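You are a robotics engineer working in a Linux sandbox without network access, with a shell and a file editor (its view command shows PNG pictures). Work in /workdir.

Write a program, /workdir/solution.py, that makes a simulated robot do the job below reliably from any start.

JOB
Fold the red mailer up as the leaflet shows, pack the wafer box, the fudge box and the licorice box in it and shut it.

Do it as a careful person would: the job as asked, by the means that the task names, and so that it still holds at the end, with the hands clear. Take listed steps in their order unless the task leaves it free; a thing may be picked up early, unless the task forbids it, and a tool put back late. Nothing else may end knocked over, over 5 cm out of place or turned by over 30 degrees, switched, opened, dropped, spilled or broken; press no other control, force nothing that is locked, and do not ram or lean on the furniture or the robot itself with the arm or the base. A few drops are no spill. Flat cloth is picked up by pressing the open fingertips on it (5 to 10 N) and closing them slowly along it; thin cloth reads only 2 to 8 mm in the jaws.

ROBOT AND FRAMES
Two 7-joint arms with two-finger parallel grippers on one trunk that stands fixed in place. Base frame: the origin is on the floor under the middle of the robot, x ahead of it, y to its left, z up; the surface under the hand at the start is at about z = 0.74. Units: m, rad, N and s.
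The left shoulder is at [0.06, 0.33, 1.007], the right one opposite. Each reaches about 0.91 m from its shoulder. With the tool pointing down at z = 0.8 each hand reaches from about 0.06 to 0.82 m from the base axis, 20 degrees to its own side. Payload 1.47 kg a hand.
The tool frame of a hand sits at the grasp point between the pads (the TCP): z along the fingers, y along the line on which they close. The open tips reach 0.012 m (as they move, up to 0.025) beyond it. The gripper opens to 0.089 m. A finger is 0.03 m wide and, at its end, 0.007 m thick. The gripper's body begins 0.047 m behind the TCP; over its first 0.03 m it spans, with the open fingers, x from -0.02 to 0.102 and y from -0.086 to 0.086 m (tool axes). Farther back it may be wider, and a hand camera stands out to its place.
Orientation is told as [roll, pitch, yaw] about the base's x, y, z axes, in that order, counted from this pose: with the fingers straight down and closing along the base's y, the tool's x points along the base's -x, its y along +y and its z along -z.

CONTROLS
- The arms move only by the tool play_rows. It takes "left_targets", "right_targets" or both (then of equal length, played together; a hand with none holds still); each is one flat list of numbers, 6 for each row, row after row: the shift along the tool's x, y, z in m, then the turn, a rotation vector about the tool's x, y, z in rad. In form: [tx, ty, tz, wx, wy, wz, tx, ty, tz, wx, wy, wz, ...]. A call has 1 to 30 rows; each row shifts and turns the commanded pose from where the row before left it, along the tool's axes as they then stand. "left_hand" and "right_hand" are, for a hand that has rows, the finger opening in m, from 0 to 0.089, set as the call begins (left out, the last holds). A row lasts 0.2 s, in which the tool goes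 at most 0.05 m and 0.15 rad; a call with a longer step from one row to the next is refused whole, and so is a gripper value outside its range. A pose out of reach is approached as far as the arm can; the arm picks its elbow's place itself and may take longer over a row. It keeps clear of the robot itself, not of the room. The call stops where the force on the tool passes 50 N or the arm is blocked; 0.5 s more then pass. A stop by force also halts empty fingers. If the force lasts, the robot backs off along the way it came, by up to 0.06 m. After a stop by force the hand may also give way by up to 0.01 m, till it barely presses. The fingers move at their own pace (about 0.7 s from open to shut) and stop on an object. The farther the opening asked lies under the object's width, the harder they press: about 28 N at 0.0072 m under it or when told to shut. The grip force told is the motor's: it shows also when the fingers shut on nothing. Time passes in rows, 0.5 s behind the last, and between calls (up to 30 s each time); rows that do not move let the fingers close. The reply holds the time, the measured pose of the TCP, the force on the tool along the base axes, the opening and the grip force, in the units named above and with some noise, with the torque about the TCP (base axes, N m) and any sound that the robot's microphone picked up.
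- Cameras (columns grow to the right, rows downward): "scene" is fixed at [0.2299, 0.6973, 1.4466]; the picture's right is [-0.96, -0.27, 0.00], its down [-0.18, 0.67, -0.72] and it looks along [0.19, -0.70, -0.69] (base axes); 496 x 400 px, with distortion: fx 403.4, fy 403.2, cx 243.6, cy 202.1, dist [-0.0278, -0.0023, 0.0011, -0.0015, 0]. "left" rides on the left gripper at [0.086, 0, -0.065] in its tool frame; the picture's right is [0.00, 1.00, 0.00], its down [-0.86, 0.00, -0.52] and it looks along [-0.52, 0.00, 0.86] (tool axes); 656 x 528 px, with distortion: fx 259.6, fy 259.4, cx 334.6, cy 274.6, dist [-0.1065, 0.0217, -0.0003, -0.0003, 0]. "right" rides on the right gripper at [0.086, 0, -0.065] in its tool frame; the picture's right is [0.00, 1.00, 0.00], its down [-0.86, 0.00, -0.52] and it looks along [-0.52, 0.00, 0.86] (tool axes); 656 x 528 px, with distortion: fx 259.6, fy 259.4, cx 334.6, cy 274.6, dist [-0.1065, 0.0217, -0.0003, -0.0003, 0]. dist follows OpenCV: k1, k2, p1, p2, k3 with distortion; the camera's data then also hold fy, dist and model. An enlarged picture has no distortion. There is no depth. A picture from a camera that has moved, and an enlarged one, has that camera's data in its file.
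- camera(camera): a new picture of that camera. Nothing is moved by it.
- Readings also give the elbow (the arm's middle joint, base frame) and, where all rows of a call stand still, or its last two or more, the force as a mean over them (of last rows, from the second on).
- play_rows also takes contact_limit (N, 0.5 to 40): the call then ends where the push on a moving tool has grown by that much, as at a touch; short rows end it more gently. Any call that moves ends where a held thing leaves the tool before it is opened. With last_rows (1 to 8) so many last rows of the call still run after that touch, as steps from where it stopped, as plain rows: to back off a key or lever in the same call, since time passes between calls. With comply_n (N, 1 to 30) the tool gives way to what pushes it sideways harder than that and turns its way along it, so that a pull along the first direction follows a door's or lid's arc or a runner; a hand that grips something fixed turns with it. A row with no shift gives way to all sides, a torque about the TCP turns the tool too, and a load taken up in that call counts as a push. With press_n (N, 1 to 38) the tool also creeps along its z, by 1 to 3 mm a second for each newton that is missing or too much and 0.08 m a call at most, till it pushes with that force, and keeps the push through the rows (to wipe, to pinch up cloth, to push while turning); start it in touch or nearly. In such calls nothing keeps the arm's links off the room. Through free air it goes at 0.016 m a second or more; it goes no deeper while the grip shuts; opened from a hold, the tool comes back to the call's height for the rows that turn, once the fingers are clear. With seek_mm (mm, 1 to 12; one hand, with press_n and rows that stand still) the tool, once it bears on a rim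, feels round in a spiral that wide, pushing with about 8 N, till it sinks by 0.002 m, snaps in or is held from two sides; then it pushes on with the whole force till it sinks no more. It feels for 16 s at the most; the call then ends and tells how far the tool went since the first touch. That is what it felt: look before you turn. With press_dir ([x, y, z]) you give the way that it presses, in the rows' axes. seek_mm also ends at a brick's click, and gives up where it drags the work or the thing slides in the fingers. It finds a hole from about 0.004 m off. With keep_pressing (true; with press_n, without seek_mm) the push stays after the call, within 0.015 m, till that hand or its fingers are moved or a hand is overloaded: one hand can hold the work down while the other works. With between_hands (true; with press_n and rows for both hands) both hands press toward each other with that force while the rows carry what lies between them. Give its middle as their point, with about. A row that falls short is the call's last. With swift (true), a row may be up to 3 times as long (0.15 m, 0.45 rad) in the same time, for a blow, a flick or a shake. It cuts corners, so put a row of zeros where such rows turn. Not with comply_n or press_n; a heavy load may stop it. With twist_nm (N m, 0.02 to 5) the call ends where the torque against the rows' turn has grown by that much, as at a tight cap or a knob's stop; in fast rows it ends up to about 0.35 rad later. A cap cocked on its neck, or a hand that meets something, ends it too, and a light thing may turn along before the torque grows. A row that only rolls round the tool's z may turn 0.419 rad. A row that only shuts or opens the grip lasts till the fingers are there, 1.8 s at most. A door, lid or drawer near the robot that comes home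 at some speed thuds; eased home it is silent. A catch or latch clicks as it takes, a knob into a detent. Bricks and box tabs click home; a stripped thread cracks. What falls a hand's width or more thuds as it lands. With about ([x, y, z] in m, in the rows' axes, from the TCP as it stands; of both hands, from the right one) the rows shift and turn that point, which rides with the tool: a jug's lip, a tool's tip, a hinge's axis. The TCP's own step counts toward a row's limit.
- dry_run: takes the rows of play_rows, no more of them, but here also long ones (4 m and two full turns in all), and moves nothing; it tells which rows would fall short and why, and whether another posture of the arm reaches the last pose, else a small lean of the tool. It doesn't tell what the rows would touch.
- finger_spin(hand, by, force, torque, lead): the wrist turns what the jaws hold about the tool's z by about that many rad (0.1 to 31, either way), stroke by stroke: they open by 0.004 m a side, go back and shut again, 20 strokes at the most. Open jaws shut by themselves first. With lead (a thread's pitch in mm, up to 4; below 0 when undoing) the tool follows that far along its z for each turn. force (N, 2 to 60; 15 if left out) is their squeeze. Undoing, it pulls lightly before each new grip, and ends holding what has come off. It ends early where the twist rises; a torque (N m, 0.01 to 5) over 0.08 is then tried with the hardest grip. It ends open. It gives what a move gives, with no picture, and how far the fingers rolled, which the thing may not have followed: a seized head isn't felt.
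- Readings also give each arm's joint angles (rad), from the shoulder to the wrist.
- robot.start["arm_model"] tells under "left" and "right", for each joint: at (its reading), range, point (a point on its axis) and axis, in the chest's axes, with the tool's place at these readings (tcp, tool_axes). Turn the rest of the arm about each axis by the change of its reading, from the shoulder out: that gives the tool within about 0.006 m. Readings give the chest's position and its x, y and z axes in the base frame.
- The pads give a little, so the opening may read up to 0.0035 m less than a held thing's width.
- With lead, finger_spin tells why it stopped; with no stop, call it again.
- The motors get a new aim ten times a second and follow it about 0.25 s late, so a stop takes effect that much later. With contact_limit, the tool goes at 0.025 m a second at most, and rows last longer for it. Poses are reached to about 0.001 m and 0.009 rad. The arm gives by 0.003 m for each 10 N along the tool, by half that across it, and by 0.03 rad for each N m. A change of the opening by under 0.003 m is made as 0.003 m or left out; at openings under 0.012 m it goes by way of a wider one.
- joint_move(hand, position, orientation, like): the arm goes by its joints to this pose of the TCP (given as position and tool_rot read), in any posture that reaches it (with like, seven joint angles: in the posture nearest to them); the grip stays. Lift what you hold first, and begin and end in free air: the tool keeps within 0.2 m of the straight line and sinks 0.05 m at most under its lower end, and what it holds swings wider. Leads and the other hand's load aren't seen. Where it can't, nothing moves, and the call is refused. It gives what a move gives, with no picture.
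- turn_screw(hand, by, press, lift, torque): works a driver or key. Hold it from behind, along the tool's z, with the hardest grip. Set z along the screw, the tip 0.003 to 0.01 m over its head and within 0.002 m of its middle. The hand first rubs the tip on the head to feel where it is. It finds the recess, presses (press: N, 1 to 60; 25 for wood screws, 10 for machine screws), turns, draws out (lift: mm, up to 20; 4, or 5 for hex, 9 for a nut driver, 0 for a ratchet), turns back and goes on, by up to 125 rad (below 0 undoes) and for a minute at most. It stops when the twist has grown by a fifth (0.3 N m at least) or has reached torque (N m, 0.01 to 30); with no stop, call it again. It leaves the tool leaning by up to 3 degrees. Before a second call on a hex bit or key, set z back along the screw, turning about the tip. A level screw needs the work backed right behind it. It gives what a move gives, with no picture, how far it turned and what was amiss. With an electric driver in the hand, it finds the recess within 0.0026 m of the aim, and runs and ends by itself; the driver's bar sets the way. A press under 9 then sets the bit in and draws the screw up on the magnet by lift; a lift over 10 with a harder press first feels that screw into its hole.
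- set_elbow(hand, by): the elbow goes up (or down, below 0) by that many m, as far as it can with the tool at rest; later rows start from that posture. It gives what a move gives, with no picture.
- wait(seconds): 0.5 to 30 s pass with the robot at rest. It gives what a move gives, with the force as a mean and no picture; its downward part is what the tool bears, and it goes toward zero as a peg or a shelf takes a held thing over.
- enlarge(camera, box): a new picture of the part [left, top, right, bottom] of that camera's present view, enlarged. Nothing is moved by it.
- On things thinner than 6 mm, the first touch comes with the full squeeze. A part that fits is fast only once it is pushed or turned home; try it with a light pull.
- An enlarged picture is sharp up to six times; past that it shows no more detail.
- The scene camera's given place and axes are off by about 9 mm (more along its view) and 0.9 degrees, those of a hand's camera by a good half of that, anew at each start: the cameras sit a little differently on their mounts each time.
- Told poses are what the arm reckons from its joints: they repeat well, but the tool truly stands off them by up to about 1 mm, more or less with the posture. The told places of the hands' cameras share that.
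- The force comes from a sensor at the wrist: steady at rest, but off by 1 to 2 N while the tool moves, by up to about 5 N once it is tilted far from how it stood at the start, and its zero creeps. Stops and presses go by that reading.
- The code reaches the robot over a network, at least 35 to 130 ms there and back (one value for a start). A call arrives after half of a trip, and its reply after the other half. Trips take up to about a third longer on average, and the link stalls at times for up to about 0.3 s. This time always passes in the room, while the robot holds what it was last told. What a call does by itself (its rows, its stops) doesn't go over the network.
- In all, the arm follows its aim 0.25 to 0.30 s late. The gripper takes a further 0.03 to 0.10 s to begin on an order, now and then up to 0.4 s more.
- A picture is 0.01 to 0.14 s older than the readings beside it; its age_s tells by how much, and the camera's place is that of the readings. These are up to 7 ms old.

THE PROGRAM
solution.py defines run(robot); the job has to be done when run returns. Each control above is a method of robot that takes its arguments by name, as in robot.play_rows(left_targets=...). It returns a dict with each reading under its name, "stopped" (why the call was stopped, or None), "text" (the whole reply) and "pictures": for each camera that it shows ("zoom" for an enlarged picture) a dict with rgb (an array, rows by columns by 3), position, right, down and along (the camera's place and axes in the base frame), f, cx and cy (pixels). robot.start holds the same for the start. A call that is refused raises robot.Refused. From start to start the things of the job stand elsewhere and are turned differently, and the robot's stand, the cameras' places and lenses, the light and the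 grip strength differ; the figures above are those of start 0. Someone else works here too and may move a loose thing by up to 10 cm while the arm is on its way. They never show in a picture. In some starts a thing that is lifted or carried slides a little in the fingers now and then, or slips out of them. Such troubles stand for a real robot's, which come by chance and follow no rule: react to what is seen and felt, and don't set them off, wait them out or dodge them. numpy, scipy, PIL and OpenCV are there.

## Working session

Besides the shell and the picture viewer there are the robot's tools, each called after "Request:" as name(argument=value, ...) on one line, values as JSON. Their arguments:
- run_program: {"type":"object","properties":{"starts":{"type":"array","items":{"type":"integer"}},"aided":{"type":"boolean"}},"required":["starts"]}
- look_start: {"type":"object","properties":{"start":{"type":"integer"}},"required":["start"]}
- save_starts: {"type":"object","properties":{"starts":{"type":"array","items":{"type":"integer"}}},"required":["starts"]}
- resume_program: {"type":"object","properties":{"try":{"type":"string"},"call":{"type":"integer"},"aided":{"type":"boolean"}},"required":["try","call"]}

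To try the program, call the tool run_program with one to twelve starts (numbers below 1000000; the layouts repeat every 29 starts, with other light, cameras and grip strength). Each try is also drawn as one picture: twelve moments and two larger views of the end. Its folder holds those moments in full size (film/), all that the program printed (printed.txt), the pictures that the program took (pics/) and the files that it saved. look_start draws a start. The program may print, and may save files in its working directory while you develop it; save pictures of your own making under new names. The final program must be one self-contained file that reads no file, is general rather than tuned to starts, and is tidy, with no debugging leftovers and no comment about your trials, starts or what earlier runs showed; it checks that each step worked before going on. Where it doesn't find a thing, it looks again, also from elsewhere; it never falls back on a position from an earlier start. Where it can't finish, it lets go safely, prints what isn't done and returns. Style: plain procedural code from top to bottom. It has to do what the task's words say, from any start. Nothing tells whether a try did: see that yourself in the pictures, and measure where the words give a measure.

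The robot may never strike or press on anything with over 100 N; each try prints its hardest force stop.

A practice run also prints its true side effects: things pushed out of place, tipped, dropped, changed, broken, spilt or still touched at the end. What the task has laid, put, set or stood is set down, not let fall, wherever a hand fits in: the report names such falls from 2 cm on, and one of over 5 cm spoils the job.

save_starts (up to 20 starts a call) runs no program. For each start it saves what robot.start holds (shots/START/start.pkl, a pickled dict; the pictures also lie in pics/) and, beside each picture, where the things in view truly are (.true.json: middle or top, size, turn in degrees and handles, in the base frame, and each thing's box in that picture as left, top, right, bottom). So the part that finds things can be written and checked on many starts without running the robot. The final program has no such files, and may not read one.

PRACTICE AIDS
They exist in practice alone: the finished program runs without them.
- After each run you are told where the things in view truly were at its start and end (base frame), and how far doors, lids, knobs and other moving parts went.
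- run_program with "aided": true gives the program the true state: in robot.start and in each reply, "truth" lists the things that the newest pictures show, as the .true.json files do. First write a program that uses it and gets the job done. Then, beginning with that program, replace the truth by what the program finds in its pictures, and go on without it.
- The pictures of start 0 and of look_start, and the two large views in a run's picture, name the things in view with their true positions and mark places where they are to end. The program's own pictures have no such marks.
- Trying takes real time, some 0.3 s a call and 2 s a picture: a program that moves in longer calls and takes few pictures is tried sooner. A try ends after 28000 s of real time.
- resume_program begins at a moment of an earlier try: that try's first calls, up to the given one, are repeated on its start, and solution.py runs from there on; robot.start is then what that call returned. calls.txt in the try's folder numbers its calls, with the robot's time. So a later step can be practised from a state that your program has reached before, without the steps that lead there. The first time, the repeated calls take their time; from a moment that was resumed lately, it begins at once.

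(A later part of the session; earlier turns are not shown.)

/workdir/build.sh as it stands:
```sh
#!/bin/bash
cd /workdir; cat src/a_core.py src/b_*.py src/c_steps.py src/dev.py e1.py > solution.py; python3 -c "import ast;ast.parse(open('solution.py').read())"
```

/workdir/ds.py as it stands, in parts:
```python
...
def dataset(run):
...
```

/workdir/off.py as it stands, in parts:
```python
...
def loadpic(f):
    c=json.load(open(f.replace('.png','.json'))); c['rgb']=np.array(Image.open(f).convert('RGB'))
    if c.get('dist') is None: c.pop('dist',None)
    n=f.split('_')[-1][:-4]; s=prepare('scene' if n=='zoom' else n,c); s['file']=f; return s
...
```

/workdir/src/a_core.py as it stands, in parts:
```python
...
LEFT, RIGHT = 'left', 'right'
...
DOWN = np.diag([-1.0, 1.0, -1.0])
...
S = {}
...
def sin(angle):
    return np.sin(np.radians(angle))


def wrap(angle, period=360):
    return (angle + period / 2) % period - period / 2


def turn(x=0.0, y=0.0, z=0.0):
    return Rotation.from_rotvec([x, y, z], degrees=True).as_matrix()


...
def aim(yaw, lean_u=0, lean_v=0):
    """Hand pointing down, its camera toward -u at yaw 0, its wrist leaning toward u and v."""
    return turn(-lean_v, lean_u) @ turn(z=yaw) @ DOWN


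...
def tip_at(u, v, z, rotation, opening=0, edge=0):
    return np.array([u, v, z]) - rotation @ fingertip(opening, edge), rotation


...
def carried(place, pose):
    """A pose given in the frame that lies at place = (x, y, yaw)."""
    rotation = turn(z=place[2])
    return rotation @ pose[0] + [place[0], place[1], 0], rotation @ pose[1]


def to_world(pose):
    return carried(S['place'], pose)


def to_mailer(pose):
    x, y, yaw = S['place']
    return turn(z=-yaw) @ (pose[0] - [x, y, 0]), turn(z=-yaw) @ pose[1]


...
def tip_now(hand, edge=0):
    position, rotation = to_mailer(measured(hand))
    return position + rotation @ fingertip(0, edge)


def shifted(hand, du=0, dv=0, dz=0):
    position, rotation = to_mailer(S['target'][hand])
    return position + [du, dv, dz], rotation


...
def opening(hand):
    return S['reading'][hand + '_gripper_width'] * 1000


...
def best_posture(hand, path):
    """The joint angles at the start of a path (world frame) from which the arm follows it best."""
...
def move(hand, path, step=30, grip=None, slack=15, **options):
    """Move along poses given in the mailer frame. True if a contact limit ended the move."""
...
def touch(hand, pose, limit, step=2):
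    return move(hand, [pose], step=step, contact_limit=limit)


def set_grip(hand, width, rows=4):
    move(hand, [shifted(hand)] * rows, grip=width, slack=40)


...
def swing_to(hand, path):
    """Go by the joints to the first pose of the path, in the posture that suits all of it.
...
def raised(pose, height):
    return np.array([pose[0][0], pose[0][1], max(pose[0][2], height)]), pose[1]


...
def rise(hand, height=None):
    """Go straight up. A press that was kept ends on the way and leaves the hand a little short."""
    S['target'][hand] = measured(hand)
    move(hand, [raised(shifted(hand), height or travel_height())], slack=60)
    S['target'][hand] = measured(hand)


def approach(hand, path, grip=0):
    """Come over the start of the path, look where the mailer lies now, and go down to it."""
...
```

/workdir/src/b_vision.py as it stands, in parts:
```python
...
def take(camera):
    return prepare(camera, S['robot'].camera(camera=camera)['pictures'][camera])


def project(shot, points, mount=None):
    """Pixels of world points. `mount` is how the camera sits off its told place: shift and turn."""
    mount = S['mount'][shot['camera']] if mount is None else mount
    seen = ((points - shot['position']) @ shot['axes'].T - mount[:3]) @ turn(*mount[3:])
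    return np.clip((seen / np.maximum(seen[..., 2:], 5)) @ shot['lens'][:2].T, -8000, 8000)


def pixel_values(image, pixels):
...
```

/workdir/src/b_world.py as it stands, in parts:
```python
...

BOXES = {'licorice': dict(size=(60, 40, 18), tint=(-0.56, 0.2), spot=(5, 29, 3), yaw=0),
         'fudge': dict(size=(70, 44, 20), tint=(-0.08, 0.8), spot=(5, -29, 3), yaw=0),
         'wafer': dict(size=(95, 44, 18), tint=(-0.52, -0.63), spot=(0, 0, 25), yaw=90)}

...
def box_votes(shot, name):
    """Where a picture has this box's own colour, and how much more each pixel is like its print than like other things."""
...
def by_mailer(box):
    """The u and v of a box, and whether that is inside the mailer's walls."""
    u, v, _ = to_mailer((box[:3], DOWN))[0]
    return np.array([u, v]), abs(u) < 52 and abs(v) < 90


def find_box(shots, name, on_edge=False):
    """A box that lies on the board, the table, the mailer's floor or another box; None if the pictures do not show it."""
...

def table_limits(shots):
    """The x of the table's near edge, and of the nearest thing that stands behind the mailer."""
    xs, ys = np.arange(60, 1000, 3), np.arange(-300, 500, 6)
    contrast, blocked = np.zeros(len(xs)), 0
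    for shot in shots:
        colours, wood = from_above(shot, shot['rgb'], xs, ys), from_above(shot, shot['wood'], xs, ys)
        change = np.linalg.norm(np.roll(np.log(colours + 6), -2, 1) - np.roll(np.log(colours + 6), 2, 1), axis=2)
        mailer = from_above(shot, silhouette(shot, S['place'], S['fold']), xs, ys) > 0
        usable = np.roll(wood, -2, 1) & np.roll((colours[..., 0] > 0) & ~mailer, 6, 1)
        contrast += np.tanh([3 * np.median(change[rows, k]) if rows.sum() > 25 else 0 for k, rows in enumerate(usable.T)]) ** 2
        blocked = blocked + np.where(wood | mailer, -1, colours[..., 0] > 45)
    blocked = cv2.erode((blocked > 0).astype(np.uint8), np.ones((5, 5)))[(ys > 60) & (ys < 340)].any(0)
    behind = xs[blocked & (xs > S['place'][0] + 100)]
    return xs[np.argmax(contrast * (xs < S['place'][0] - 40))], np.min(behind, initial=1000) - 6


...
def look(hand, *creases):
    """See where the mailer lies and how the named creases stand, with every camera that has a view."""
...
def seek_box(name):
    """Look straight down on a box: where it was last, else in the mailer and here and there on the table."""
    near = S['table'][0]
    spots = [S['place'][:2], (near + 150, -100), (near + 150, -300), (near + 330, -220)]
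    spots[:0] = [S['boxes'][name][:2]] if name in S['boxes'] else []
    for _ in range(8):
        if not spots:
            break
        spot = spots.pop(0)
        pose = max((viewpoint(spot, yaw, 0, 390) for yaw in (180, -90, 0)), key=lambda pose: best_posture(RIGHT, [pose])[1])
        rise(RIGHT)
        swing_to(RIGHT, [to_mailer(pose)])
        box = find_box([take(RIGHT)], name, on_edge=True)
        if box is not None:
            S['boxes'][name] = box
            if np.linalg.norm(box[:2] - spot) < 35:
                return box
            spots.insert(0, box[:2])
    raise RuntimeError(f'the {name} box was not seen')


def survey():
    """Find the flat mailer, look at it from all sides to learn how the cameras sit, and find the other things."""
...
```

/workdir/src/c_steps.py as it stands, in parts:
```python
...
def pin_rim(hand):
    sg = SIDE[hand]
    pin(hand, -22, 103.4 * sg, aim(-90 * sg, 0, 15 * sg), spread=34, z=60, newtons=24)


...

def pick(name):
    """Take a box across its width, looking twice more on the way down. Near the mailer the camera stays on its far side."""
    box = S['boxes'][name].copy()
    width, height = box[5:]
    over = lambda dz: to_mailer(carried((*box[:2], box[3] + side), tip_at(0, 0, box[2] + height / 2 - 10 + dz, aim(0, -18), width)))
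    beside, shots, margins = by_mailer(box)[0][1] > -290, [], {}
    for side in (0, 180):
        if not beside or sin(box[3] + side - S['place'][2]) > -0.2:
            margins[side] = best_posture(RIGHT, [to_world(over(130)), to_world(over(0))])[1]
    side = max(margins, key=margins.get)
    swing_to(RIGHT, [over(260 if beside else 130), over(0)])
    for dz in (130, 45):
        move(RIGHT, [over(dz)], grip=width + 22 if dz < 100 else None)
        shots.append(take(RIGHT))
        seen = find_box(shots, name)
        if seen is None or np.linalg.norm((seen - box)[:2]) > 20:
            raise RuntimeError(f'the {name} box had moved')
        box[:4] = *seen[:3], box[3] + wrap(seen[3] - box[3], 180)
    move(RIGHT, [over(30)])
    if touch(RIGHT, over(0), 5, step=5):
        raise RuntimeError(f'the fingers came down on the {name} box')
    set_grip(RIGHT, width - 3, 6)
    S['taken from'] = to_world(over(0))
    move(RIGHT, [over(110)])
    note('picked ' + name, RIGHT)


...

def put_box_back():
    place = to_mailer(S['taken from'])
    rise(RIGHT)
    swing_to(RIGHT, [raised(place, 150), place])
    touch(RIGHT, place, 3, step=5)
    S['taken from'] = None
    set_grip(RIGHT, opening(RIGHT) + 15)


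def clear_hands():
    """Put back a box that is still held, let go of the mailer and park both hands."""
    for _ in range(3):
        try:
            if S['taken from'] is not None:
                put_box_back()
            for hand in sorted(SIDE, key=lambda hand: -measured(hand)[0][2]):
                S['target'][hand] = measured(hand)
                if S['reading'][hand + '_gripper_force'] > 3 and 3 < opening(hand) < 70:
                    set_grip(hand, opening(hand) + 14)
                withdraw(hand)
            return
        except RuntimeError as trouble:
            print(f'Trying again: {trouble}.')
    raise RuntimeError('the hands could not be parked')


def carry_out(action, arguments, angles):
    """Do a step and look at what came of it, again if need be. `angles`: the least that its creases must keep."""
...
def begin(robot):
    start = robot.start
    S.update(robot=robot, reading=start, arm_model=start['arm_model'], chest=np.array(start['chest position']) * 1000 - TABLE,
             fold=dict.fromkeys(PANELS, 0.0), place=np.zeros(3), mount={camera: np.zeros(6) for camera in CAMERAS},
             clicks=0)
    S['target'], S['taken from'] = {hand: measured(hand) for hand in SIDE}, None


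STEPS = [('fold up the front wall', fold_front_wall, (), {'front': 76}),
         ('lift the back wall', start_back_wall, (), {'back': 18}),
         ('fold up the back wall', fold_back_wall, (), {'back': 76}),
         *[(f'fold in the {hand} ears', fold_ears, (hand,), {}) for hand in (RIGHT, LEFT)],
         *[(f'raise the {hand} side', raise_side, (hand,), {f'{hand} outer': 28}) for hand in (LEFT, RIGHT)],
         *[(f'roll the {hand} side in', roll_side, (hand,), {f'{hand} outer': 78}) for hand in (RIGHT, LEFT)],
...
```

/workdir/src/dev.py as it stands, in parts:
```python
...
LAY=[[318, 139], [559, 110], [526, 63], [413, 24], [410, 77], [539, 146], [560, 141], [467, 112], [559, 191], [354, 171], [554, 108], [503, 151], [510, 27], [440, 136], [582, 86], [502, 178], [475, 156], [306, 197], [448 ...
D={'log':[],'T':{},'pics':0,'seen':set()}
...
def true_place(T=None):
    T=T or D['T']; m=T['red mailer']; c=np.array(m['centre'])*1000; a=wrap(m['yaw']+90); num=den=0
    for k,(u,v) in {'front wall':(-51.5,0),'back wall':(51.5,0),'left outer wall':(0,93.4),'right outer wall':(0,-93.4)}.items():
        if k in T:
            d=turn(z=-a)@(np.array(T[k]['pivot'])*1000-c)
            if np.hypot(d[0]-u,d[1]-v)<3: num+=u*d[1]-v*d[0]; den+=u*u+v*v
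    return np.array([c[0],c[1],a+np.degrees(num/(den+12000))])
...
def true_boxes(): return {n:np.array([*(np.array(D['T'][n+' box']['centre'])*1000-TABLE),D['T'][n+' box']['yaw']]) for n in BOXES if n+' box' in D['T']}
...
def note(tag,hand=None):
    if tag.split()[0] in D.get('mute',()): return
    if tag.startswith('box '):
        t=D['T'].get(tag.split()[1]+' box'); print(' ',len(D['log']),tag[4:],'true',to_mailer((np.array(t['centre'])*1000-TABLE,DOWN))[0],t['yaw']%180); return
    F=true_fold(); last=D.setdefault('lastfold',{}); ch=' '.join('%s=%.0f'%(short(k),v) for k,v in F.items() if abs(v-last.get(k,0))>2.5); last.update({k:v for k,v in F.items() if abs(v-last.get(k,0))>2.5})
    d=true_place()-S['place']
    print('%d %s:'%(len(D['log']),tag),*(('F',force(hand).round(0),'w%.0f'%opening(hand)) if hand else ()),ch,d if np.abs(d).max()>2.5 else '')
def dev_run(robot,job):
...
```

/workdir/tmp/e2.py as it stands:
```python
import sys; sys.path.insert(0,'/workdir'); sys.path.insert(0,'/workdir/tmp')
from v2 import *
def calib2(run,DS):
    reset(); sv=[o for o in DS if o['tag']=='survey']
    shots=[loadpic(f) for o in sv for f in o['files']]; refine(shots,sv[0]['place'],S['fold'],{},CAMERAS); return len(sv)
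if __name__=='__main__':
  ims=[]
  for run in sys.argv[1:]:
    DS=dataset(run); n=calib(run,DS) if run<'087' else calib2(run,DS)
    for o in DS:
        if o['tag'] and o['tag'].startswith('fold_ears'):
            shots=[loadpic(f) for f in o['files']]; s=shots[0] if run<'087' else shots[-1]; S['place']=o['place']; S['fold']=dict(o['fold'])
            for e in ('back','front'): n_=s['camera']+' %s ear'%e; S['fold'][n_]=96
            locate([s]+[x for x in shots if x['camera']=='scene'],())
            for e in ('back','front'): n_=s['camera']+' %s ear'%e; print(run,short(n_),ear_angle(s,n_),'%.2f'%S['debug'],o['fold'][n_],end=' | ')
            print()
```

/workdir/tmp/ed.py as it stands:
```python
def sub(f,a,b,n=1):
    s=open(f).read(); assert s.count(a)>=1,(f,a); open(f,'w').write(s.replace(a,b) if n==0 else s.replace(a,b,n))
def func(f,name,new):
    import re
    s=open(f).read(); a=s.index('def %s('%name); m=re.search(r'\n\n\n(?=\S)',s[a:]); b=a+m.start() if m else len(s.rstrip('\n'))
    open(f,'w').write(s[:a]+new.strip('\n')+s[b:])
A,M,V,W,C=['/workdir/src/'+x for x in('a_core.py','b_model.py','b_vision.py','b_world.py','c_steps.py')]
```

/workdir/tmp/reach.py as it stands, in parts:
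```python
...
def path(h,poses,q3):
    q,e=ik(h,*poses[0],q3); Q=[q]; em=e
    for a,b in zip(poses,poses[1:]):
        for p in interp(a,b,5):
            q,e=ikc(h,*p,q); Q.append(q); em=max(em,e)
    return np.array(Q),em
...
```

Request:
run_program(starts=[33,40,30], aided=true)

```text
start 33: the program ran to its end; ended at 1397 s after 804 calls; force stops 0; side effects: treat licorice was dropped, not set down; licorice box was let fall 7 cm into its place; picture: runs/092_start33/film.png
truly, at the start (base frame, m): red mailer middle [0.41, 0.077, 0.741], turned -91.0 degrees; wafer box middle [0.384, -0.244, 0.758], turned 83.0 degrees; red mailer inside top [0.414, 0.077, 0.743], turned -91.0 degrees; fudge box middle [0.469, -0.247, 0.759], turned 88.0 degrees; licorice box middle [0.554, -0.25, 0.758], turned 93.0 degrees; red mailer back wall middle [0.493, 0.075, 0.741], turned to -0.0 degrees (shut 90.0, open 0.0); red mailer left back ear middle [0.495, 0.187, 0.741], turned to 0.0 degrees (shut 90.0, open 0.0); red mailer left outer wall middle [0.413, 0.202, 0.741], turned to -0.0 degrees (shut 90.0, open 0.0); red mailer front wall middle [0.328, 0.079, 0.741], turned to 0.0 degrees (shut 90.0, open 0.0); red mailer lid middle [0.575, 0.073, 0.741], turned to -0.0 degrees (shut 90.0, open 0.0); red mailer left wall top middle [0.414, 0.237, 0.741], turned to -0.0 degrees (shut 90.0, open 0.0); red mailer left lid wing middle [0.577, 0.178, 0.741], turned to 0.0 degrees (shut 90.0, open 0.0); red mailer left front ear middle [0.332, 0.191, 0.741], turned to -0.0 degrees (shut 90.0, open 0.0); red mailer right back ear middle [0.489, -0.038, 0.741], turned to 0.0 degrees (shut 90.0, open 0.0); red mailer right outer wall middle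 [0.407, -0.048, 0.741], turned to -0.0 degrees (shut 90.0, open 0.0); red mailer left inner wall middle [0.415, 0.27, 0.741], turned to -0.0 degrees (shut 90.0, open 0.0)
truly, at the end (base frame, m): red mailer middle [0.518, 0.195, 0.741], turned -94.0 degrees; wafer box middle [0.384, -0.244, 0.758], turned 83.0 degrees; red mailer inside top [0.522, 0.194, 0.743], turned -94.0 degrees; fudge box middle [0.469, -0.247, 0.759], turned 88.0 degrees; licorice box middle [0.51, 0.174, 0.752], turned 177.0 degrees; red mailer left lid wing middle [0.579, 0.295, 0.854], turned to -1.3 degrees (shut 90.0, open 0.0); red mailer left wall top middle [0.524, 0.285, 0.805], turned to 90.0 degrees (shut 90.0, open 0.0); red mailer tuck flap middle [0.572, 0.191, 0.932], turned to 1.1 degrees (shut 90.0, open 0.0); red mailer left front ear middle [0.495, 0.287, 0.772], turned to 89.4 degrees (shut 90.0, open 0.0); treat board middle [0.469, -0.247, 0.744], turned 88.0 degrees; red mailer right lid wing middle [0.563, 0.086, 0.854], turned to -1.1 degrees (shut 90.0, open 0.0); red mailer left outer wall middle [0.525, 0.288, 0.773], turned to 89.6 degrees (shut 90.0, open 0.0); red mailer left inner wall middle [0.524, 0.281, 0.774], turned to 89.3 degrees (shut 90.0, open 0.0); red mailer lid middle [0.571, 0.191, 0.854], turned to -0.6 degrees (shut 90.0, open 0.0); red mailer right wall top middle [0.511, 0.105, 0.804], turned to 93.5 degrees (shut 90.0, open 0.0); red mailer front wall middle [0.466, 0.199, 0.773], turned to 89.4 degrees (shut 90.0, open 0.0)
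truly, parts that move: red mailer back wall turns from 90 (shut) to 0 (open) degrees: -0 at the start, -0 to 145.5 on the way, 89.5 at the end; red mailer left back ear turns from 90 (shut) to 0 (open) degrees: 0 at the start, -21.6 to 165.3 on the way, 89.4 at the end; red mailer left outer wall turns from 90 (shut) to 0 (open) degrees: -0 at the start, -0 to 90.5 on the way, 89.6 at the end; red mailer front wall turns from 90 (shut) to 0 (open) degrees: 0 at the start, 0 to 147.2 on the way, 89.4 at the end; red mailer lid turns from 90 (shut) to 0 (open) degrees: -0 at the start, -0.8 to 12 on the way, -0.6 at the end; red mailer left wall top turns from 90 (shut) to 0 (open) degrees: -0 at the start, -0.2 to 91.2 on the way, 90 at the end; red mailer left lid wing turns from 90 (shut) to 0 (open) degrees: 0 at the start, -1.4 to 12 on the way, -1.3 at the end; red mailer left front ear turns from 90 (shut) to 0 (open) degrees: -0 at the start, -28.4 to 163.8 on the way, 89.4 at the end
0.5  12. ] 178.0
677 dragged: F [-1.  0.  0.] w0  [ 1.9  2.7 -0.1]
  680 licorice [ -9.1 -24.4] [12. -3. 60. 40. 18.] true [ -8.6 -23.9  12. ] 177.0
688 dragged: F [-0.  1.  0.] w0  [ 3.   2.4 -0.2]
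  691 licorice [ -7.3 -26.7] [12. -2. 60. 40. 18.] true [ -7.3 -26.2  12. ] 177.0
699 dragged: F [-1.  1.  0.] w0  [ 1.3  3.3 -0.1]
  702 licorice [ -7.  -25.2] [12. -2. 60. 40. 18.] true [ -7.1 -24.2  12. ] 177.0
710 dragged: F [-1.  1.  0.] w0  
  713 licorice [ -7.8 -26.4] [12.  0. 60. 40. 18.] true [ -6.9 -25.4  12. ] 177.0
721 dragged: F [-0.  1. -0.] w0  [1.5 3.5 0. ]
  728 licorice [ -7.  -21.6] [12.  -3.5 60.  40.  18. ] true [ -6. -22.  12.] 177.0
736 dragged: F [-0. -0. -0.] w0  [2.7 2.2 0. ]
  [737] right hand out of reach, approached as far as the arm can: row 10 (row 10: the arm is stretched; short by 0.015 m and 0.0 rad)
  739 licorice [ -5.2 -23.2] [12.  -0.5 60.  40.  18. ] true [ -5.7 -23.2  12. ] 177.0
747 dragged: F [-1.  0.  0.] w0  [ 2.1  3.5 -0.1]
Trying again: the licorice box would not get to its spot.
  [748] right hand out of reach, approached as far as the arm can: row 9 (row 9: the arm is stretched; short by 0.021 m and 0.0 rad)
  756 licorice [ -6.8 -24.8] [12. -2. 60. 40. 18.] true [ -6.8 -24.8  12. ] 177.0
764 dragged: F [-0.  1. -0.] w0  
  [765] right hand out of reach, approached as far as the arm can: row 9 (row 9: the arm is stretched; short by 0.005 m and 0.0 rad)
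  767 licorice [ -5.5 -22.3] [12. -2. 60. 40. 18.] true [ -5.6 -21.3  12. ] 177.0
775 dragged: F [-0.  0.  0.] w0  [2.1 3.  0.1]
  [776] right hand out of reach, approached as far as the arm can: row 8 (row 8: the arm is stretched; short by 0.01 m and 0.0 rad)
  778 licorice [ -5.4 -20.9] [12. -4. 60. 40. 18.] true [ -4.4 -20.3  12. ] 177.0
786 dragged: F [-0.  0. -0.] w0  [1.6 3.3 0.1]
  [787] right hand out of reach, approached as far as the arm can: row 9 (row 9: the arm is stretched; short by 0.025 m and 0.0 rad)
  789 licorice [ -4.5 -19.1] [12.  0. 60. 40. 18.] true [ -5.1 -18.1  12. ] 177.0
797 dragged: F [-0.  0.  0.] w0  [1.9 2.7 0.1]
  [798] right hand out of reach, approached as far as the arm can: row 8 (row 8: the arm is stretched; short by 0.01 m and 0.0 rad)
Trying again: the right hand did not get where it was sent (fell short).
  [799] right hand out of reach, approached as far as the arm can: row 1 (row 1: the arm is stretched; short by 0.012 m and 0.0 rad)
FAILED RuntimeError('four tries were not enough') ['j:1306', 'job:1302', 'carry_out:1173']

start 40: the program ran to its end; ended at 952 s after 543 calls; force stops 0; side effects: none; picture: runs/092_start40/film.png
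truly, at the start (base frame, m): red mailer middle [0.503, 0.151, 0.741], turned -86.0 degrees; wafer box middle [0.504, -0.225, 0.758], turned 65.0 degrees; red mailer inside top [0.507, 0.151, 0.743], turned -86.0 degrees; fudge box middle [0.584, -0.254, 0.759], turned 70.0 degrees; licorice box middle [0.664, -0.283, 0.758], turned 75.0 degrees; red mailer front wall middle [0.42, 0.145, 0.741], turned to 0.0 degrees (shut 90.0, open 0.0); red mailer right front ear middle [0.43, 0.033, 0.741], turned to -0.0 degrees (shut 90.0, open 0.0); red mailer left front ear middle [0.413, 0.257, 0.741], turned to -0.0 degrees (shut 90.0, open 0.0); treat board middle [0.584, -0.254, 0.744], turned 70.0 degrees; red mailer right outer wall middle [0.512, 0.026, 0.741], turned to -0.0 degrees (shut 90.0, open 0.0); red mailer left outer wall middle [0.493, 0.276, 0.741], turned to -0.0 degrees (shut 90.0, open 0.0); red mailer right wall top middle [0.515, -0.009, 0.741], turned to -0.0 degrees (shut 90.0, open 0.0); red mailer right inner wall middle [0.517, -0.042, 0.741], turned to -0.0 degrees (shut 90.0, open 0.0); red mailer back wall middle [0.586, 0.157, 0.741], turned to -0.0 degrees (shut 90.0, open 0.0); red mailer left wall top middle [0.491, 0.31, 0.741], turned to -0.0 degrees (shut 90.0, open 0.0); red mailer right back ear middle [0.593, 0.045, 0.741], turned to 0.0 degrees (shut 90.0, open 0.0)
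truly, at the end (base frame, m): red mailer middle [0.485, 0.17, 0.741], turned -85.0 degrees; wafer box middle [0.504, -0.225, 0.758], turned 65.0 degrees; red mailer inside top [0.489, 0.171, 0.743], turned -85.0 degrees; fudge box middle [0.584, -0.254, 0.759], turned 70.0 degrees; licorice box middle [0.637, -0.267, 0.758], turned 74.0 degrees; red mailer left lid wing middle [0.531, 0.279, 0.854], turned to -1.3 degrees (shut 90.0, open 0.0); red mailer left wall top middle [0.478, 0.26, 0.805], turned to 89.1 degrees (shut 90.0, open 0.0); red mailer right lid wing middle [0.548, 0.07, 0.854], turned to -1.2 degrees (shut 90.0, open 0.0); red mailer tuck flap middle [0.54, 0.175, 0.932], turned to 1.1 degrees (shut 90.0, open 0.0); red mailer left outer wall middle [0.478, 0.264, 0.773], turned to 89.6 degrees (shut 90.0, open 0.0); red mailer left inner wall middle [0.478, 0.256, 0.774], turned to 90.3 degrees (shut 90.0, open 0.0); red mailer right wall top middle [0.493, 0.08, 0.805], turned to 88.0 degrees (shut 90.0, open 0.0); red mailer lid middle [0.539, 0.175, 0.854], turned to -0.8 degrees (shut 90.0, open 0.0); red mailer right front ear middle [0.464, 0.078, 0.772], turned to 89.5 degrees (shut 90.0, open 0.0); treat board middle [0.584, -0.254, 0.744], turned 70.0 degrees; red mailer right outer wall middle [0.493, 0.077, 0.773], turned to 89.6 degrees (shut 90.0, open 0.0)
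truly, parts that move: red mailer front wall turns from 90 (shut) to 0 (open) degrees: 0 at the start, 0 to 147.4 on the way, 89.3 at the end; red mailer right front ear turns from 90 (shut) to 0 (open) degrees: -0 at the start, -29.3 to 172 on the way, 89.5 at the end; red mailer left front ear turns from 90 (shut) to 0 (open) degrees: -0 at the start, -29.3 to 165.5 on the way, 89.4 at the end; red mailer right outer wall turns from 90 (shut) to 0 (open) degrees: -0 at the start, -0 to 90.6 on the way, 89.6 at the end; red mailer left outer wall turns from 90 (shut) to 0 (open) degrees: -0 at the start, -0 to 90.9 on the way, 89.6 at the end; red mailer right wall top turns from 90 (shut) to 0 (open) degrees: -0 at the start, -0.3 to 89.2 on the way, 88 at the end; red mailer right inner wall turns from 90 (shut) to 0 (open) degrees: -0 at the start, -0.4 to 140 on the way, 91.3 at the end; red mailer back wall turns from 90 (shut) to 0 (open) degrees: -0 at the start, -0 to 145.5 on the way, 89.2 at the end
layout 11 err [-0.5 -0.1  0.1] table [396, 909] boxes [2, 7, 1]
  70 front=11/9  90 front=93/88  131 back=-0/0  140 back=4/4  158 back=36/35  188 back=88/86  305 li=3/3  314 li=7/6  334 lo=48/48  357 ri=3/6  366 ri=11/12  376 ri=20/21  385 ri=27/28  399 ro=47/46  [425] heard: click
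429 rolled z6 4: F [-6. -4. 24.] w10 front=88 rfe=89 lfe=94 ro=90 lo=48 rt=89 ri=91 back=88 lt=6 rbe=89 lbe=99 li=30 
  440 ro=89/90  [465] heard: click
468 rolled z10 4: F [-6.  3. 25.] w10 lfe=90 lo=90 lt=90 lbe=90 li=90 
  481 lo=91/90  484 licorice [ 143.4 -463. ] [18.  74.5 60.  40.  18. ] true [ 144.7 -465.1   18. ] 75.0
Trying again: the licorice box had moved.
  498 licorice [ 116.9 -445. ] [18. 73. 60. 40. 18.] true [ 118.8 -447.1   18. ] 74.0
Trying again: the fingers came down on the licorice box.
  514 licorice [ 117.8 -446.1] [18. 74. 60. 40. 18.] true [ 118.7 -447.1   18. ] 74.0
Trying again: the fingers came down on the licorice box.
  530 licorice [ 118.4 -445.3] [18. 73. 60. 40. 18.] true [ 119.8 -446.9   18. ] 74.0
Trying again: the fingers came down on the licorice box.
FAILED RuntimeError('four tries were not enough') ['j:1306', 'job:1302', 'carry_out:1173']

start 30: the program ran to its end; ended at 1290 s after 753 calls; force stops 0; side effects: none; picture: runs/092_start30/film.png
truly, at the start (base frame, m): red mailer middle [0.559, 0.11, 0.741], turned -39.0 degrees; wafer box middle [0.673, -0.379, 0.758], turned -134.0 degrees; red mailer inside top [0.562, 0.113, 0.743], turned -39.0 degrees; fudge box middle [0.607, -0.325, 0.759], turned -129.0 degrees; licorice box middle [0.542, -0.271, 0.758], turned -124.0 degrees; red mailer left front ear middle [0.421, 0.117, 0.741], turned to -0.0 degrees (shut 90.0, open 0.0); red mailer front wall middle [0.507, 0.045, 0.741], turned to 0.0 degrees (shut 90.0, open 0.0); red mailer left outer wall middle [0.462, 0.188, 0.741], turned to -0.0 degrees (shut 90.0, open 0.0); red mailer left wall top middle [0.435, 0.21, 0.741], turned to -0.0 degrees (shut 90.0, open 0.0); red mailer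 left inner wall middle [0.409, 0.231, 0.741], turned to -0.0 degrees (shut 90.0, open 0.0); red mailer left back ear middle [0.523, 0.244, 0.741], turned to 0.0 degrees (shut 90.0, open 0.0); red mailer back wall middle [0.612, 0.174, 0.741], turned to -0.0 degrees (shut 90.0, open 0.0); red mailer right front ear middle [0.596, -0.025, 0.741], turned to -0.0 degrees (shut 90.0, open 0.0); red mailer right outer wall middle [0.657, 0.031, 0.741], turned to -0.0 degrees (shut 90.0, open 0.0); red mailer left lid wing middle [0.581, 0.303, 0.741], turned to 0.0 degrees (shut 90.0, open 0.0); red mailer right back ear middle [0.698, 0.102, 0.741], turned to 0.0 degrees (shut 90.0, open 0.0)
truly, at the end (base frame, m): red mailer left wall top middle [0.481, 0.258, 0.804], turned to 93.0 degrees (shut 90.0, open 0.0); red mailer left outer wall middle [0.481, 0.262, 0.773], turned to 89.6 degrees (shut 90.0, open 0.0); red mailer right wall top middle [0.487, 0.078, 0.804], turned to 93.2 degrees (shut 90.0, open 0.0); red mailer left lid wing middle [0.483, 0.247, 0.779], turned to 97.8 degrees (shut 90.0, open 0.0); red mailer left inner wall middle [0.481, 0.254, 0.773], turned to 86.3 degrees (shut 90.0, open 0.0); red mailer right outer wall middle [0.487, 0.075, 0.773], turned to 89.6 degrees (shut 90.0, open 0.0); red mailer right inner wall middle [0.487, 0.082, 0.773], turned to 86.2 degrees (shut 90.0, open 0.0); red mailer right lid wing middle [0.488, 0.088, 0.779], turned to 95.5 degrees (shut 90.0, open 0.0); red mailer lid middle [0.484, 0.168, 0.802], turned to 91.4 degrees (shut 90.0, open 0.0); red mailer front wall middle [0.432, 0.166, 0.773], turned to 89.3 degrees (shut 90.0, open 0.0); treat board middle [0.607, -0.325, 0.744], turned -129.0 degrees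; red mailer back wall middle [0.535, 0.17, 0.773], turned to 91.1 degrees (shut 90.0, open 0.0)
truly, parts that move: red mailer left front ear turns from 90 (shut) to 0 (open) degrees: -0 at the start, -30.3 to 167.6 on the way, 89.4 at the end; red mailer front wall turns from 90 (shut) to 0 (open) degrees: 0 at the start, 0 to 147.6 on the way, 89.3 at the end; red mailer left outer wall turns from 90 (shut) to 0 (open) degrees: -0 at the start, -0 to 90.8 on the way, 89.6 at the end; red mailer left wall top turns from 90 (shut) to 0 (open) degrees: -0 at the start, -0.2 to 94.3 on the way, 93 at the end; red mailer left inner wall turns from 90 (shut) to 0 (open) degrees: -0 at the start, -0 to 137.9 on the way, 86.3 at the end; red mailer left back ear turns from 90 (shut) to 0 (open) degrees: 0 at the start, -21.5 to 172 on the way, 89.5 at the end; red mailer back wall turns from 90 (shut) to 0 (open) degrees: -0 at the start, -0 to 145.5 on the way, 91.1 at the end; red mailer right front ear turns from 90 (shut) to 0 (open) degrees: -0 at the start, -30.3 to 169 on the way, 90.1 at the end
layout 1 err [ 0.5 -1.1 -0.1] table [399, 891] boxes [4, 6, 2]
  100 front=9/9  120 front=91/88  162 back=0/0  171 back=1/2  180 back=4/4  198 back=34/34  228 back=88/86  345 li=4/4  354 li=7/7  374 lo=48/48  397 ri=3/4  406 ri=7/6  426 ro=48/48  [462] heard: click
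466 rolled z-4 4: F [-3. -1. 37.] w10 lfe=97 front=88 lo=48 lt=5 li=34 lbe=99 back=88 rfe=89 ro=90 rbe=89 rt=95 ri=85 
  481 ro=90/90  [506] heard: click
510 rolled z8 4: F [-8.  4. 32.] w10 lfe=90 lo=90 lt=94 li=86 lbe=90 
  523 lo=90/90  526 licorice [  41.9 -439.3] [18. 54. 60. 40. 18.] true [  42.9 -438.4   18. ] 56.0
  [535] refused it found no way there; nothing moved
  551 licorice [ 4.2 29.5] [12.  0. 60. 40. 18.] true [ 3.7 30.  12. ] 2.0
  560 fudge [ 104.5 -496.6] [38. 51. 70. 44. 20.] true [ 105.6 -494.7   19. ] 51.0
  581 fudge [  5.5 -29.7] [13.  1. 70. 44. 20.] true [  5.5 -29.2  13. ] 2.0
  590 wafer [ 170.4 -552. ] [18. 45. 95. 44. 18.] true [ 169.4 -551.    18. ] 46.0
  611 wafer [ 0.8 -1.5] [32.  90.5 95.  44.  18. ] true [ 1.8 -1.5 32. ] 91.0
  650 rw=96/96  681 tuck=46/49  714 lw=105/98  752 lid=85/91 tuck=89/88752 end: back=91 lw=98 lid=91 tuck=88 rw=96
```

```bash
cd /workdir; sed -n 2,26p runs/092_start33/printed.txt | cut -c1-200
```

```text
  74 front=9/9  94 front=91/88  117 back=3/3  139 back=34/34  185 back=88/86  320 li=4/4  329 li=7/7  349 lo=47/48  372 ri=3/3  381 ri=7/6  401 ro=48/48430 rolled z16 0: F [-2. -3. 13.] w10 back=86 lb
Trying again: the right tab did not click home.
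  445 ro=61/52482 rolled z2 0: F [-4. -2. 32.] w10 ri=106 rt=74 
  [496] heard: click
499 rolled z-6 4: F [-6. -4. 36.] w10 ri=94 rt=86 
  514 ro=90/90538 rolled z16 0: F [-3.  3. 15.] w10 back=88 lbe=90 lo=90 lt=70 lfe=90 li=110 ri=86 rt=94 
Trying again: the left tab did not click home.
  551 lo=51/52  [576] heard: click
579 rolled z10 4: F [-8.  4. 26.] w10 lt=91 li=89 
  592 lo=91/90  595 licorice [  84.9 -414.4] [18. 92. 60. 40. 18.] true [  85.9 -414.4   18. ] 93.0
DROP licorice -135
  [611] heard: thud
Trying again: the box slipped out of the fingers.
  627 licorice [  -6.4 -133.5] [ 18.  168.5  60.   40.   18. ] true [  -6.3 -134.5    9. ] 169.0
635 dragged: F [0. 2. 3.] w0  
  645 licorice [   2.1 -258.7] [ 18.  168.5  60.   40.   18. ] true [   3.1 -258.6    9. ] 169.0
DROP licorice -30
Trying again: the box slipped out of the fingers.
  669 licorice [ -8.8 -30.4] [12. -3. 60. 40. 18.] true [ -9.8 -30.5  12. ] 178.0
677 dragged: F [-1.  0.  0.] w0  [ 1.9  2.7 -0.1]
  680 licorice [ -9.1 -24.4] [12. -3. 60. 40. 18.] true [ -8.6 -23.9  12. ] 177.0
688 dragged: F [-0.  1.  0.] w0  [ 3.   2.4 -0.2]
  691 licorice [ -7.3 -26.7] [12. -2. 60. 40. 18.] true [ -7.3 -26.2  12. ] 177.0
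699 dragged: F [-1.  1.  0.] w0  [ 1.3  3.3 -0.1]
  702 licorice [ -7.  -25.2] [12. -2. 60. 40. 18.] true [ -7.1 -24.2  12. ] 177.0
```

```bash
cd /workdir/tmp && cat > p15.py <<'EOF'
from ed import *
sub(W,"""BOXES = {'licorice': dict(size=(60, 40, 18), tint=(-0.56, 0.2), spot=(5, 29, 3), yaw=0),
         'fudge': dict(size=(70, 44, 20), tint=(-0.08, 0.8), spot=(5, -29, 3), yaw=0),
         'wafer': dict(size=(95, 44, 18), tint=(-0.52, -0.63), spot=(0, 0, 25), yaw=90)}""",
"""BOXES = {'licorice': dict(size=(60, 40, 18), tint=(-0.56, 0.2)),
         'fudge': dict(size=(70, 44, 20), tint=(-0.08, 0.8)),
         'wafer': dict(size=(95, 44, 18), tint=(-0.52, -0.63))}""")
sub(W,"""        box = find_box([take(RIGHT)], name, on_edge=True)
        if box is not None:
            S['boxes'][name] = box
            if np.linalg.norm(box[:2] - spot) < 35:
                return box
""","""        shot = take(RIGHT)
        box = find_box([shot], name, on_edge=True)
        if box is not None:
            S['boxes'][name] = box
            if np.linalg.norm(box[:2] - spot) < 35:
                return shot
""")
sub(W,"""def table_limits(shots):""",'''def crowded(shot, box):
    """Whether a picture from above shows another box where a finger has to go beside this one."""
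    strips = [[along, side * (box[5] / 2 + out), 0] for along in range(-20, 21, 4) for side in (-1, 1) for out in range(9, 28, 3)]
    pixels = project(shot, np.array(strips) @ turn(z=box[3]).T + [box[0], box[1], 25])
    return max(np.mean(pixel_values(box_votes(shot, name)[1], pixels) > 0.5) for name in BOXES) > 0.07


def table_limits(shots):''')
s=open(C).read(); a=s.index("def pick(name):"); b=s.index("def clear_hands():")
s=s[:a]+'''def pick(name, by_ends=False):
    """Take a box, looking twice more on the way down. Near the mailer the camera keeps to the far side."""
    box = S['boxes'][name].copy()
    width, height = box[4 if by_ends else 5], box[6]
    over = lambda dz: to_mailer(carried((*box[:2], box[3] + side), tip_at(0, 0, box[2] + height / 2 - 10 + dz, aim(0, -18), width)))
    beside, shots, margins = by_mailer(box)[0][1] > -290, [], {}
    for side in (90, 270) if by_ends else (0, 180):
        if not beside or sin(box[3] + side - S['place'][2]) > -0.2:
            margins[side] = best_posture(RIGHT, [to_world(over(130)), to_world(over(0))])[1]
    side = max(margins, key=margins.get)
    swing_to(RIGHT, [over(260 if beside else 130), over(0)])
    for dz, grip in ((130, 88), (45, min(width + 22, 88))):
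        move(RIGHT, [over(dz)], grip=grip)
        shots.append(take(RIGHT))
        seen = find_box(shots, name)
        if seen is None or np.linalg.norm((seen - box)[:2]) > 15:
            raise RuntimeError(f'the {name} box had moved')
        box[:4] = *seen[:3], box[3] + wrap(seen[3] - box[3], 180)
    move(RIGHT, [over(30)])
    if touch(RIGHT, over(0), 5, step=4):
        raise RuntimeError(f'the fingers were stopped beside the {name} box')
    set_grip(RIGHT, width - 3, 6)
    S['taken from'] = to_world(over(0))
    move(RIGHT, [over(110)])
    note('picked ' + name, RIGHT)


def put_down(pose):
    """Set the held box down in the open, with the hand in about this pose."""
    swing_to(RIGHT, [raised(pose, 150), pose])
    move(RIGHT, [(pose[0] + [0, 0, 25], pose[1])])
    touch(RIGHT, (pose[0] - [0, 0, 3], pose[1]), 2)
    S['taken from'] = None
    set_grip(RIGHT, min(opening(RIGHT) + 12, 88))


def put_in(name, u, v, floor, yaw):
    """Carry the held box low over the side wall and lower it on its spot till it touches."""
    _, width, height = BOXES[name]['size']
    rotation = turn(0, -18 if yaw else 0) @ turn(z=yaw) @ aim(0, -18)
    at = lambda du, dv, z: tip_at(u + du, v + dv, z, rotation, width)
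    low = floor + height - 10
    way = [at(-10, -230 - v, 125), at(-10, -180 - v, 90), at(-10, 0, 90), at(0, 0, 60), at(0, 0, low + 12)]
    swing_to(RIGHT, way)
    look(RIGHT)
    move(RIGHT, way[:3])
    if move(RIGHT, way[3:], step=4, contact_limit=4) and tip_now(RIGHT)[2] > 51:
        raise RuntimeError(f'the {name} box did not go into the mailer')
    touch(RIGHT, at(0, 0, low - 4), 2, step=1)
    note('down ' + name, RIGHT)
    S['taken from'] = None
    move(RIGHT, [shifted(RIGHT, dz=1)] * 3, grip=width + 6)
    move(RIGHT, way[3:1:-1], step=15)
    move(RIGHT, way[:1])


def drag_box(box, shift):
    """Slide a box with the shut fingers on its top. One that stands on edge tips over."""
    here, inside = by_mailer(box)
    u, v = here + 5 * shift / np.linalg.norm(shift)
    u, yaws = (min(u, 10), [0]) if v > -200 else (u, [0, 180])
    points = [(u, min(v, -180), 100), (u, v, 100), (u, v, box[2] + box[6] / 2 + 35), (u, v, 10), (*(u, v) + shift, 20)]
    ways = [[tip_at(*point, turn(z=yaw) @ aim(0, -18), edge=1) for point in points] for yaw in yaws]
    way = max(ways, key=lambda way: best_posture(RIGHT, [to_world(pose) for pose in way])[1])
    if inside:
        pin_rim(LEFT)
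    approach(RIGHT, way + way[:1])
    move(RIGHT, way[1:3])
    if not touch(RIGHT, way[3], 2):
        raise RuntimeError('the fingers missed the box')
    move(RIGHT, [shifted(RIGHT)] * 3 + [shifted(RIGHT, *shift)], step=6, slack=40, press_n=5)
    note('dragged', RIGHT)
    move(RIGHT, [raised(shifted(RIGHT), 110), way[0]], slack=40)
    clear_hands()


def pack(name):
    """Bring a box to a free spot in the mailer from wherever it lies, also after a fall.

    Two boxes go side by side on the floor and the long one across them.
    """
    length, _, height = BOXES[name]['size']
    spots, open_spot = S['free spots'][:-1] or S['free spots'], np.array([-5, -230])
    for _ in range(7):
        shot, box = seek_box(name), S['boxes'][name]
        here, inside = by_mailer(box)
        nearest = min(spots, key=lambda spot: np.linalg.norm(spot[:2] - here))
        shift = (spots[-1][:2] if inside else open_spot) - here
        note('box %s %s %s' % (name, here, box[2:]))
        if box[6] > 30:
            across = turn(z=box[3] - S['place'][2])[:2, 1]
            drag_box(box, np.copysign(28, across @ shift) * across)
        elif inside and np.linalg.norm(nearest[:2] - here) < 13:
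            S['free spots'].remove(nearest)
            return
        elif here[1] > -205:
            drag_box(box, shift)
        elif length < 75 and crowded(shot, box):
            pick(name, by_ends=True)
            put_down(tip_at(*open_spot, height - 10, turn(z=90) @ aim(0, -18), length))
            box[:2] = to_world(([*open_spot, 0], DOWN))[0][:2]
        else:
            pick(name)
            put_in(name, *spots[0])
            box[:2] = to_world((spots[0][:3], DOWN))[0][:2]
    raise RuntimeError(f'the {name} box would not get to its spot')


# ---------------------------------------------------------------- the job

'''+s[b:]
open(C,'w').write(s)
sub(C,"""                put_box_back()
""","""                rise(RIGHT)
                put_down(to_mailer(S['taken from']))
""")
sub(C,"clicks=0)","clicks=0)\n    S['free spots'] = [(5, 29, 3, 0), (5, -29, 3, 0), (0, 0, 25, 90)]")
EOF
python3 p15.py; cd ..
cat > e1.py <<'EOF'
D['mute']=('pressed','peel','front','back','ear','side','stage','down','picked','wing','tuck','entered','seen','slid','onflap','rolled')
DROPS={}   # layout: {box: [v at which the fingers open...]}
DROPS[4]={'licorice':[-55],'fudge':[-92,-75],'wafer':[-100,-45]}
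DROPS[11]={'licorice':[-95,-80],'fudge':[-118],'wafer':[-160,-70]}
def job():
    global put_in
    D['tag']='survey'; survey(); D['tag']=None; B=true_boxes()
    k=int(np.argmin(np.linalg.norm(np.array(LAY)-S['place'][:2],axis=1)))
    print('layout',k,'err',S['place']-true_place(),'table',[int(x) for x in S['table']],'boxes',[int(np.abs(S['boxes'][n][:3]-B[n][:3]).max()) if n in S['boxes'] and n in B else None for n in BOXES])
    plain=put_in
    def put_in(name,u,v,floor,yaw):
        todo=DROPS.get(k,{}).get(name)
        if not todo: return plain(name,u,v,floor,yaw)
        v=todo.pop(0); w=BOXES[name]['size'][1]; rotation=turn(0,-18 if yaw else 0)@turn(z=yaw)@aim(0,-18)
        way=[tip_at(u-10,a,b,rotation,w) for a,b in((-230,125),(-180,90),(v,90))]
        swing_to(RIGHT,way); move(RIGHT,way); print('DROP',name,v); move(RIGHT,[way[-1]]*3,grip=w+4)
    for words,action,*step in STEPS:
        carry_out(action,*step)
    note('end')
def run(robot):
    def j():
        S['place']=np.zeros(3); job()
    dev_run(robot,j)
EOF
./build.sh; python3 - <<'EOF'
import sys; sys.path.insert(0,'/workdir'); sys.path.insert(0,'/workdir/tmp')
from e2 import *
for run,calls in (('092_start40',(484,498,514)),('092_start30',(526,560,590)),('092_start33',(595,645))):
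    DS=dataset(run); calib2(run,DS); S['table']=(190,900)
    for c,n in zip(calls,('licorice',)*3 if run!='092_start30' else BOXES):
        o=min(DS,key=lambda o:abs(o['call']-c)); S['place']=o['place']; s=loadpic(o['files'][0]); b=find_box([s],n,True)
        strips = [[along, side * (b[5] / 2 + out), 0] for along in range(-20, 21, 4) for side in (-1, 1) for out in range(9, 28, 3)]
        px = project(s, np.array(strips) @ turn(z=b[3]).T + [b[0], b[1], 25])
        print(run,o['call'],n,crowded(s,b),[round(float(np.mean(pixel_values(box_votes(s, m)[1], px) > 0.5)),2) for m in BOXES])
EOF
```

```text
092_start40 484 licorice False [0.0, 0.0, 0.0]
092_start40 498 licorice True [0.16, 0.41, 0.19]
092_start40 514 licorice True [0.16, 0.41, 0.18]
092_start30 526 licorice False [0.0, 0.0, 0.0]
092_start30 560 fudge False [0.0, 0.0, 0.0]
092_start30 590 wafer False [0.0, 0.0, 0.0]
092_start33 595 licorice False [0.0, 0.0, 0.0]
092_start33 645 licorice False [0.0, 0.0, 0.0]
```

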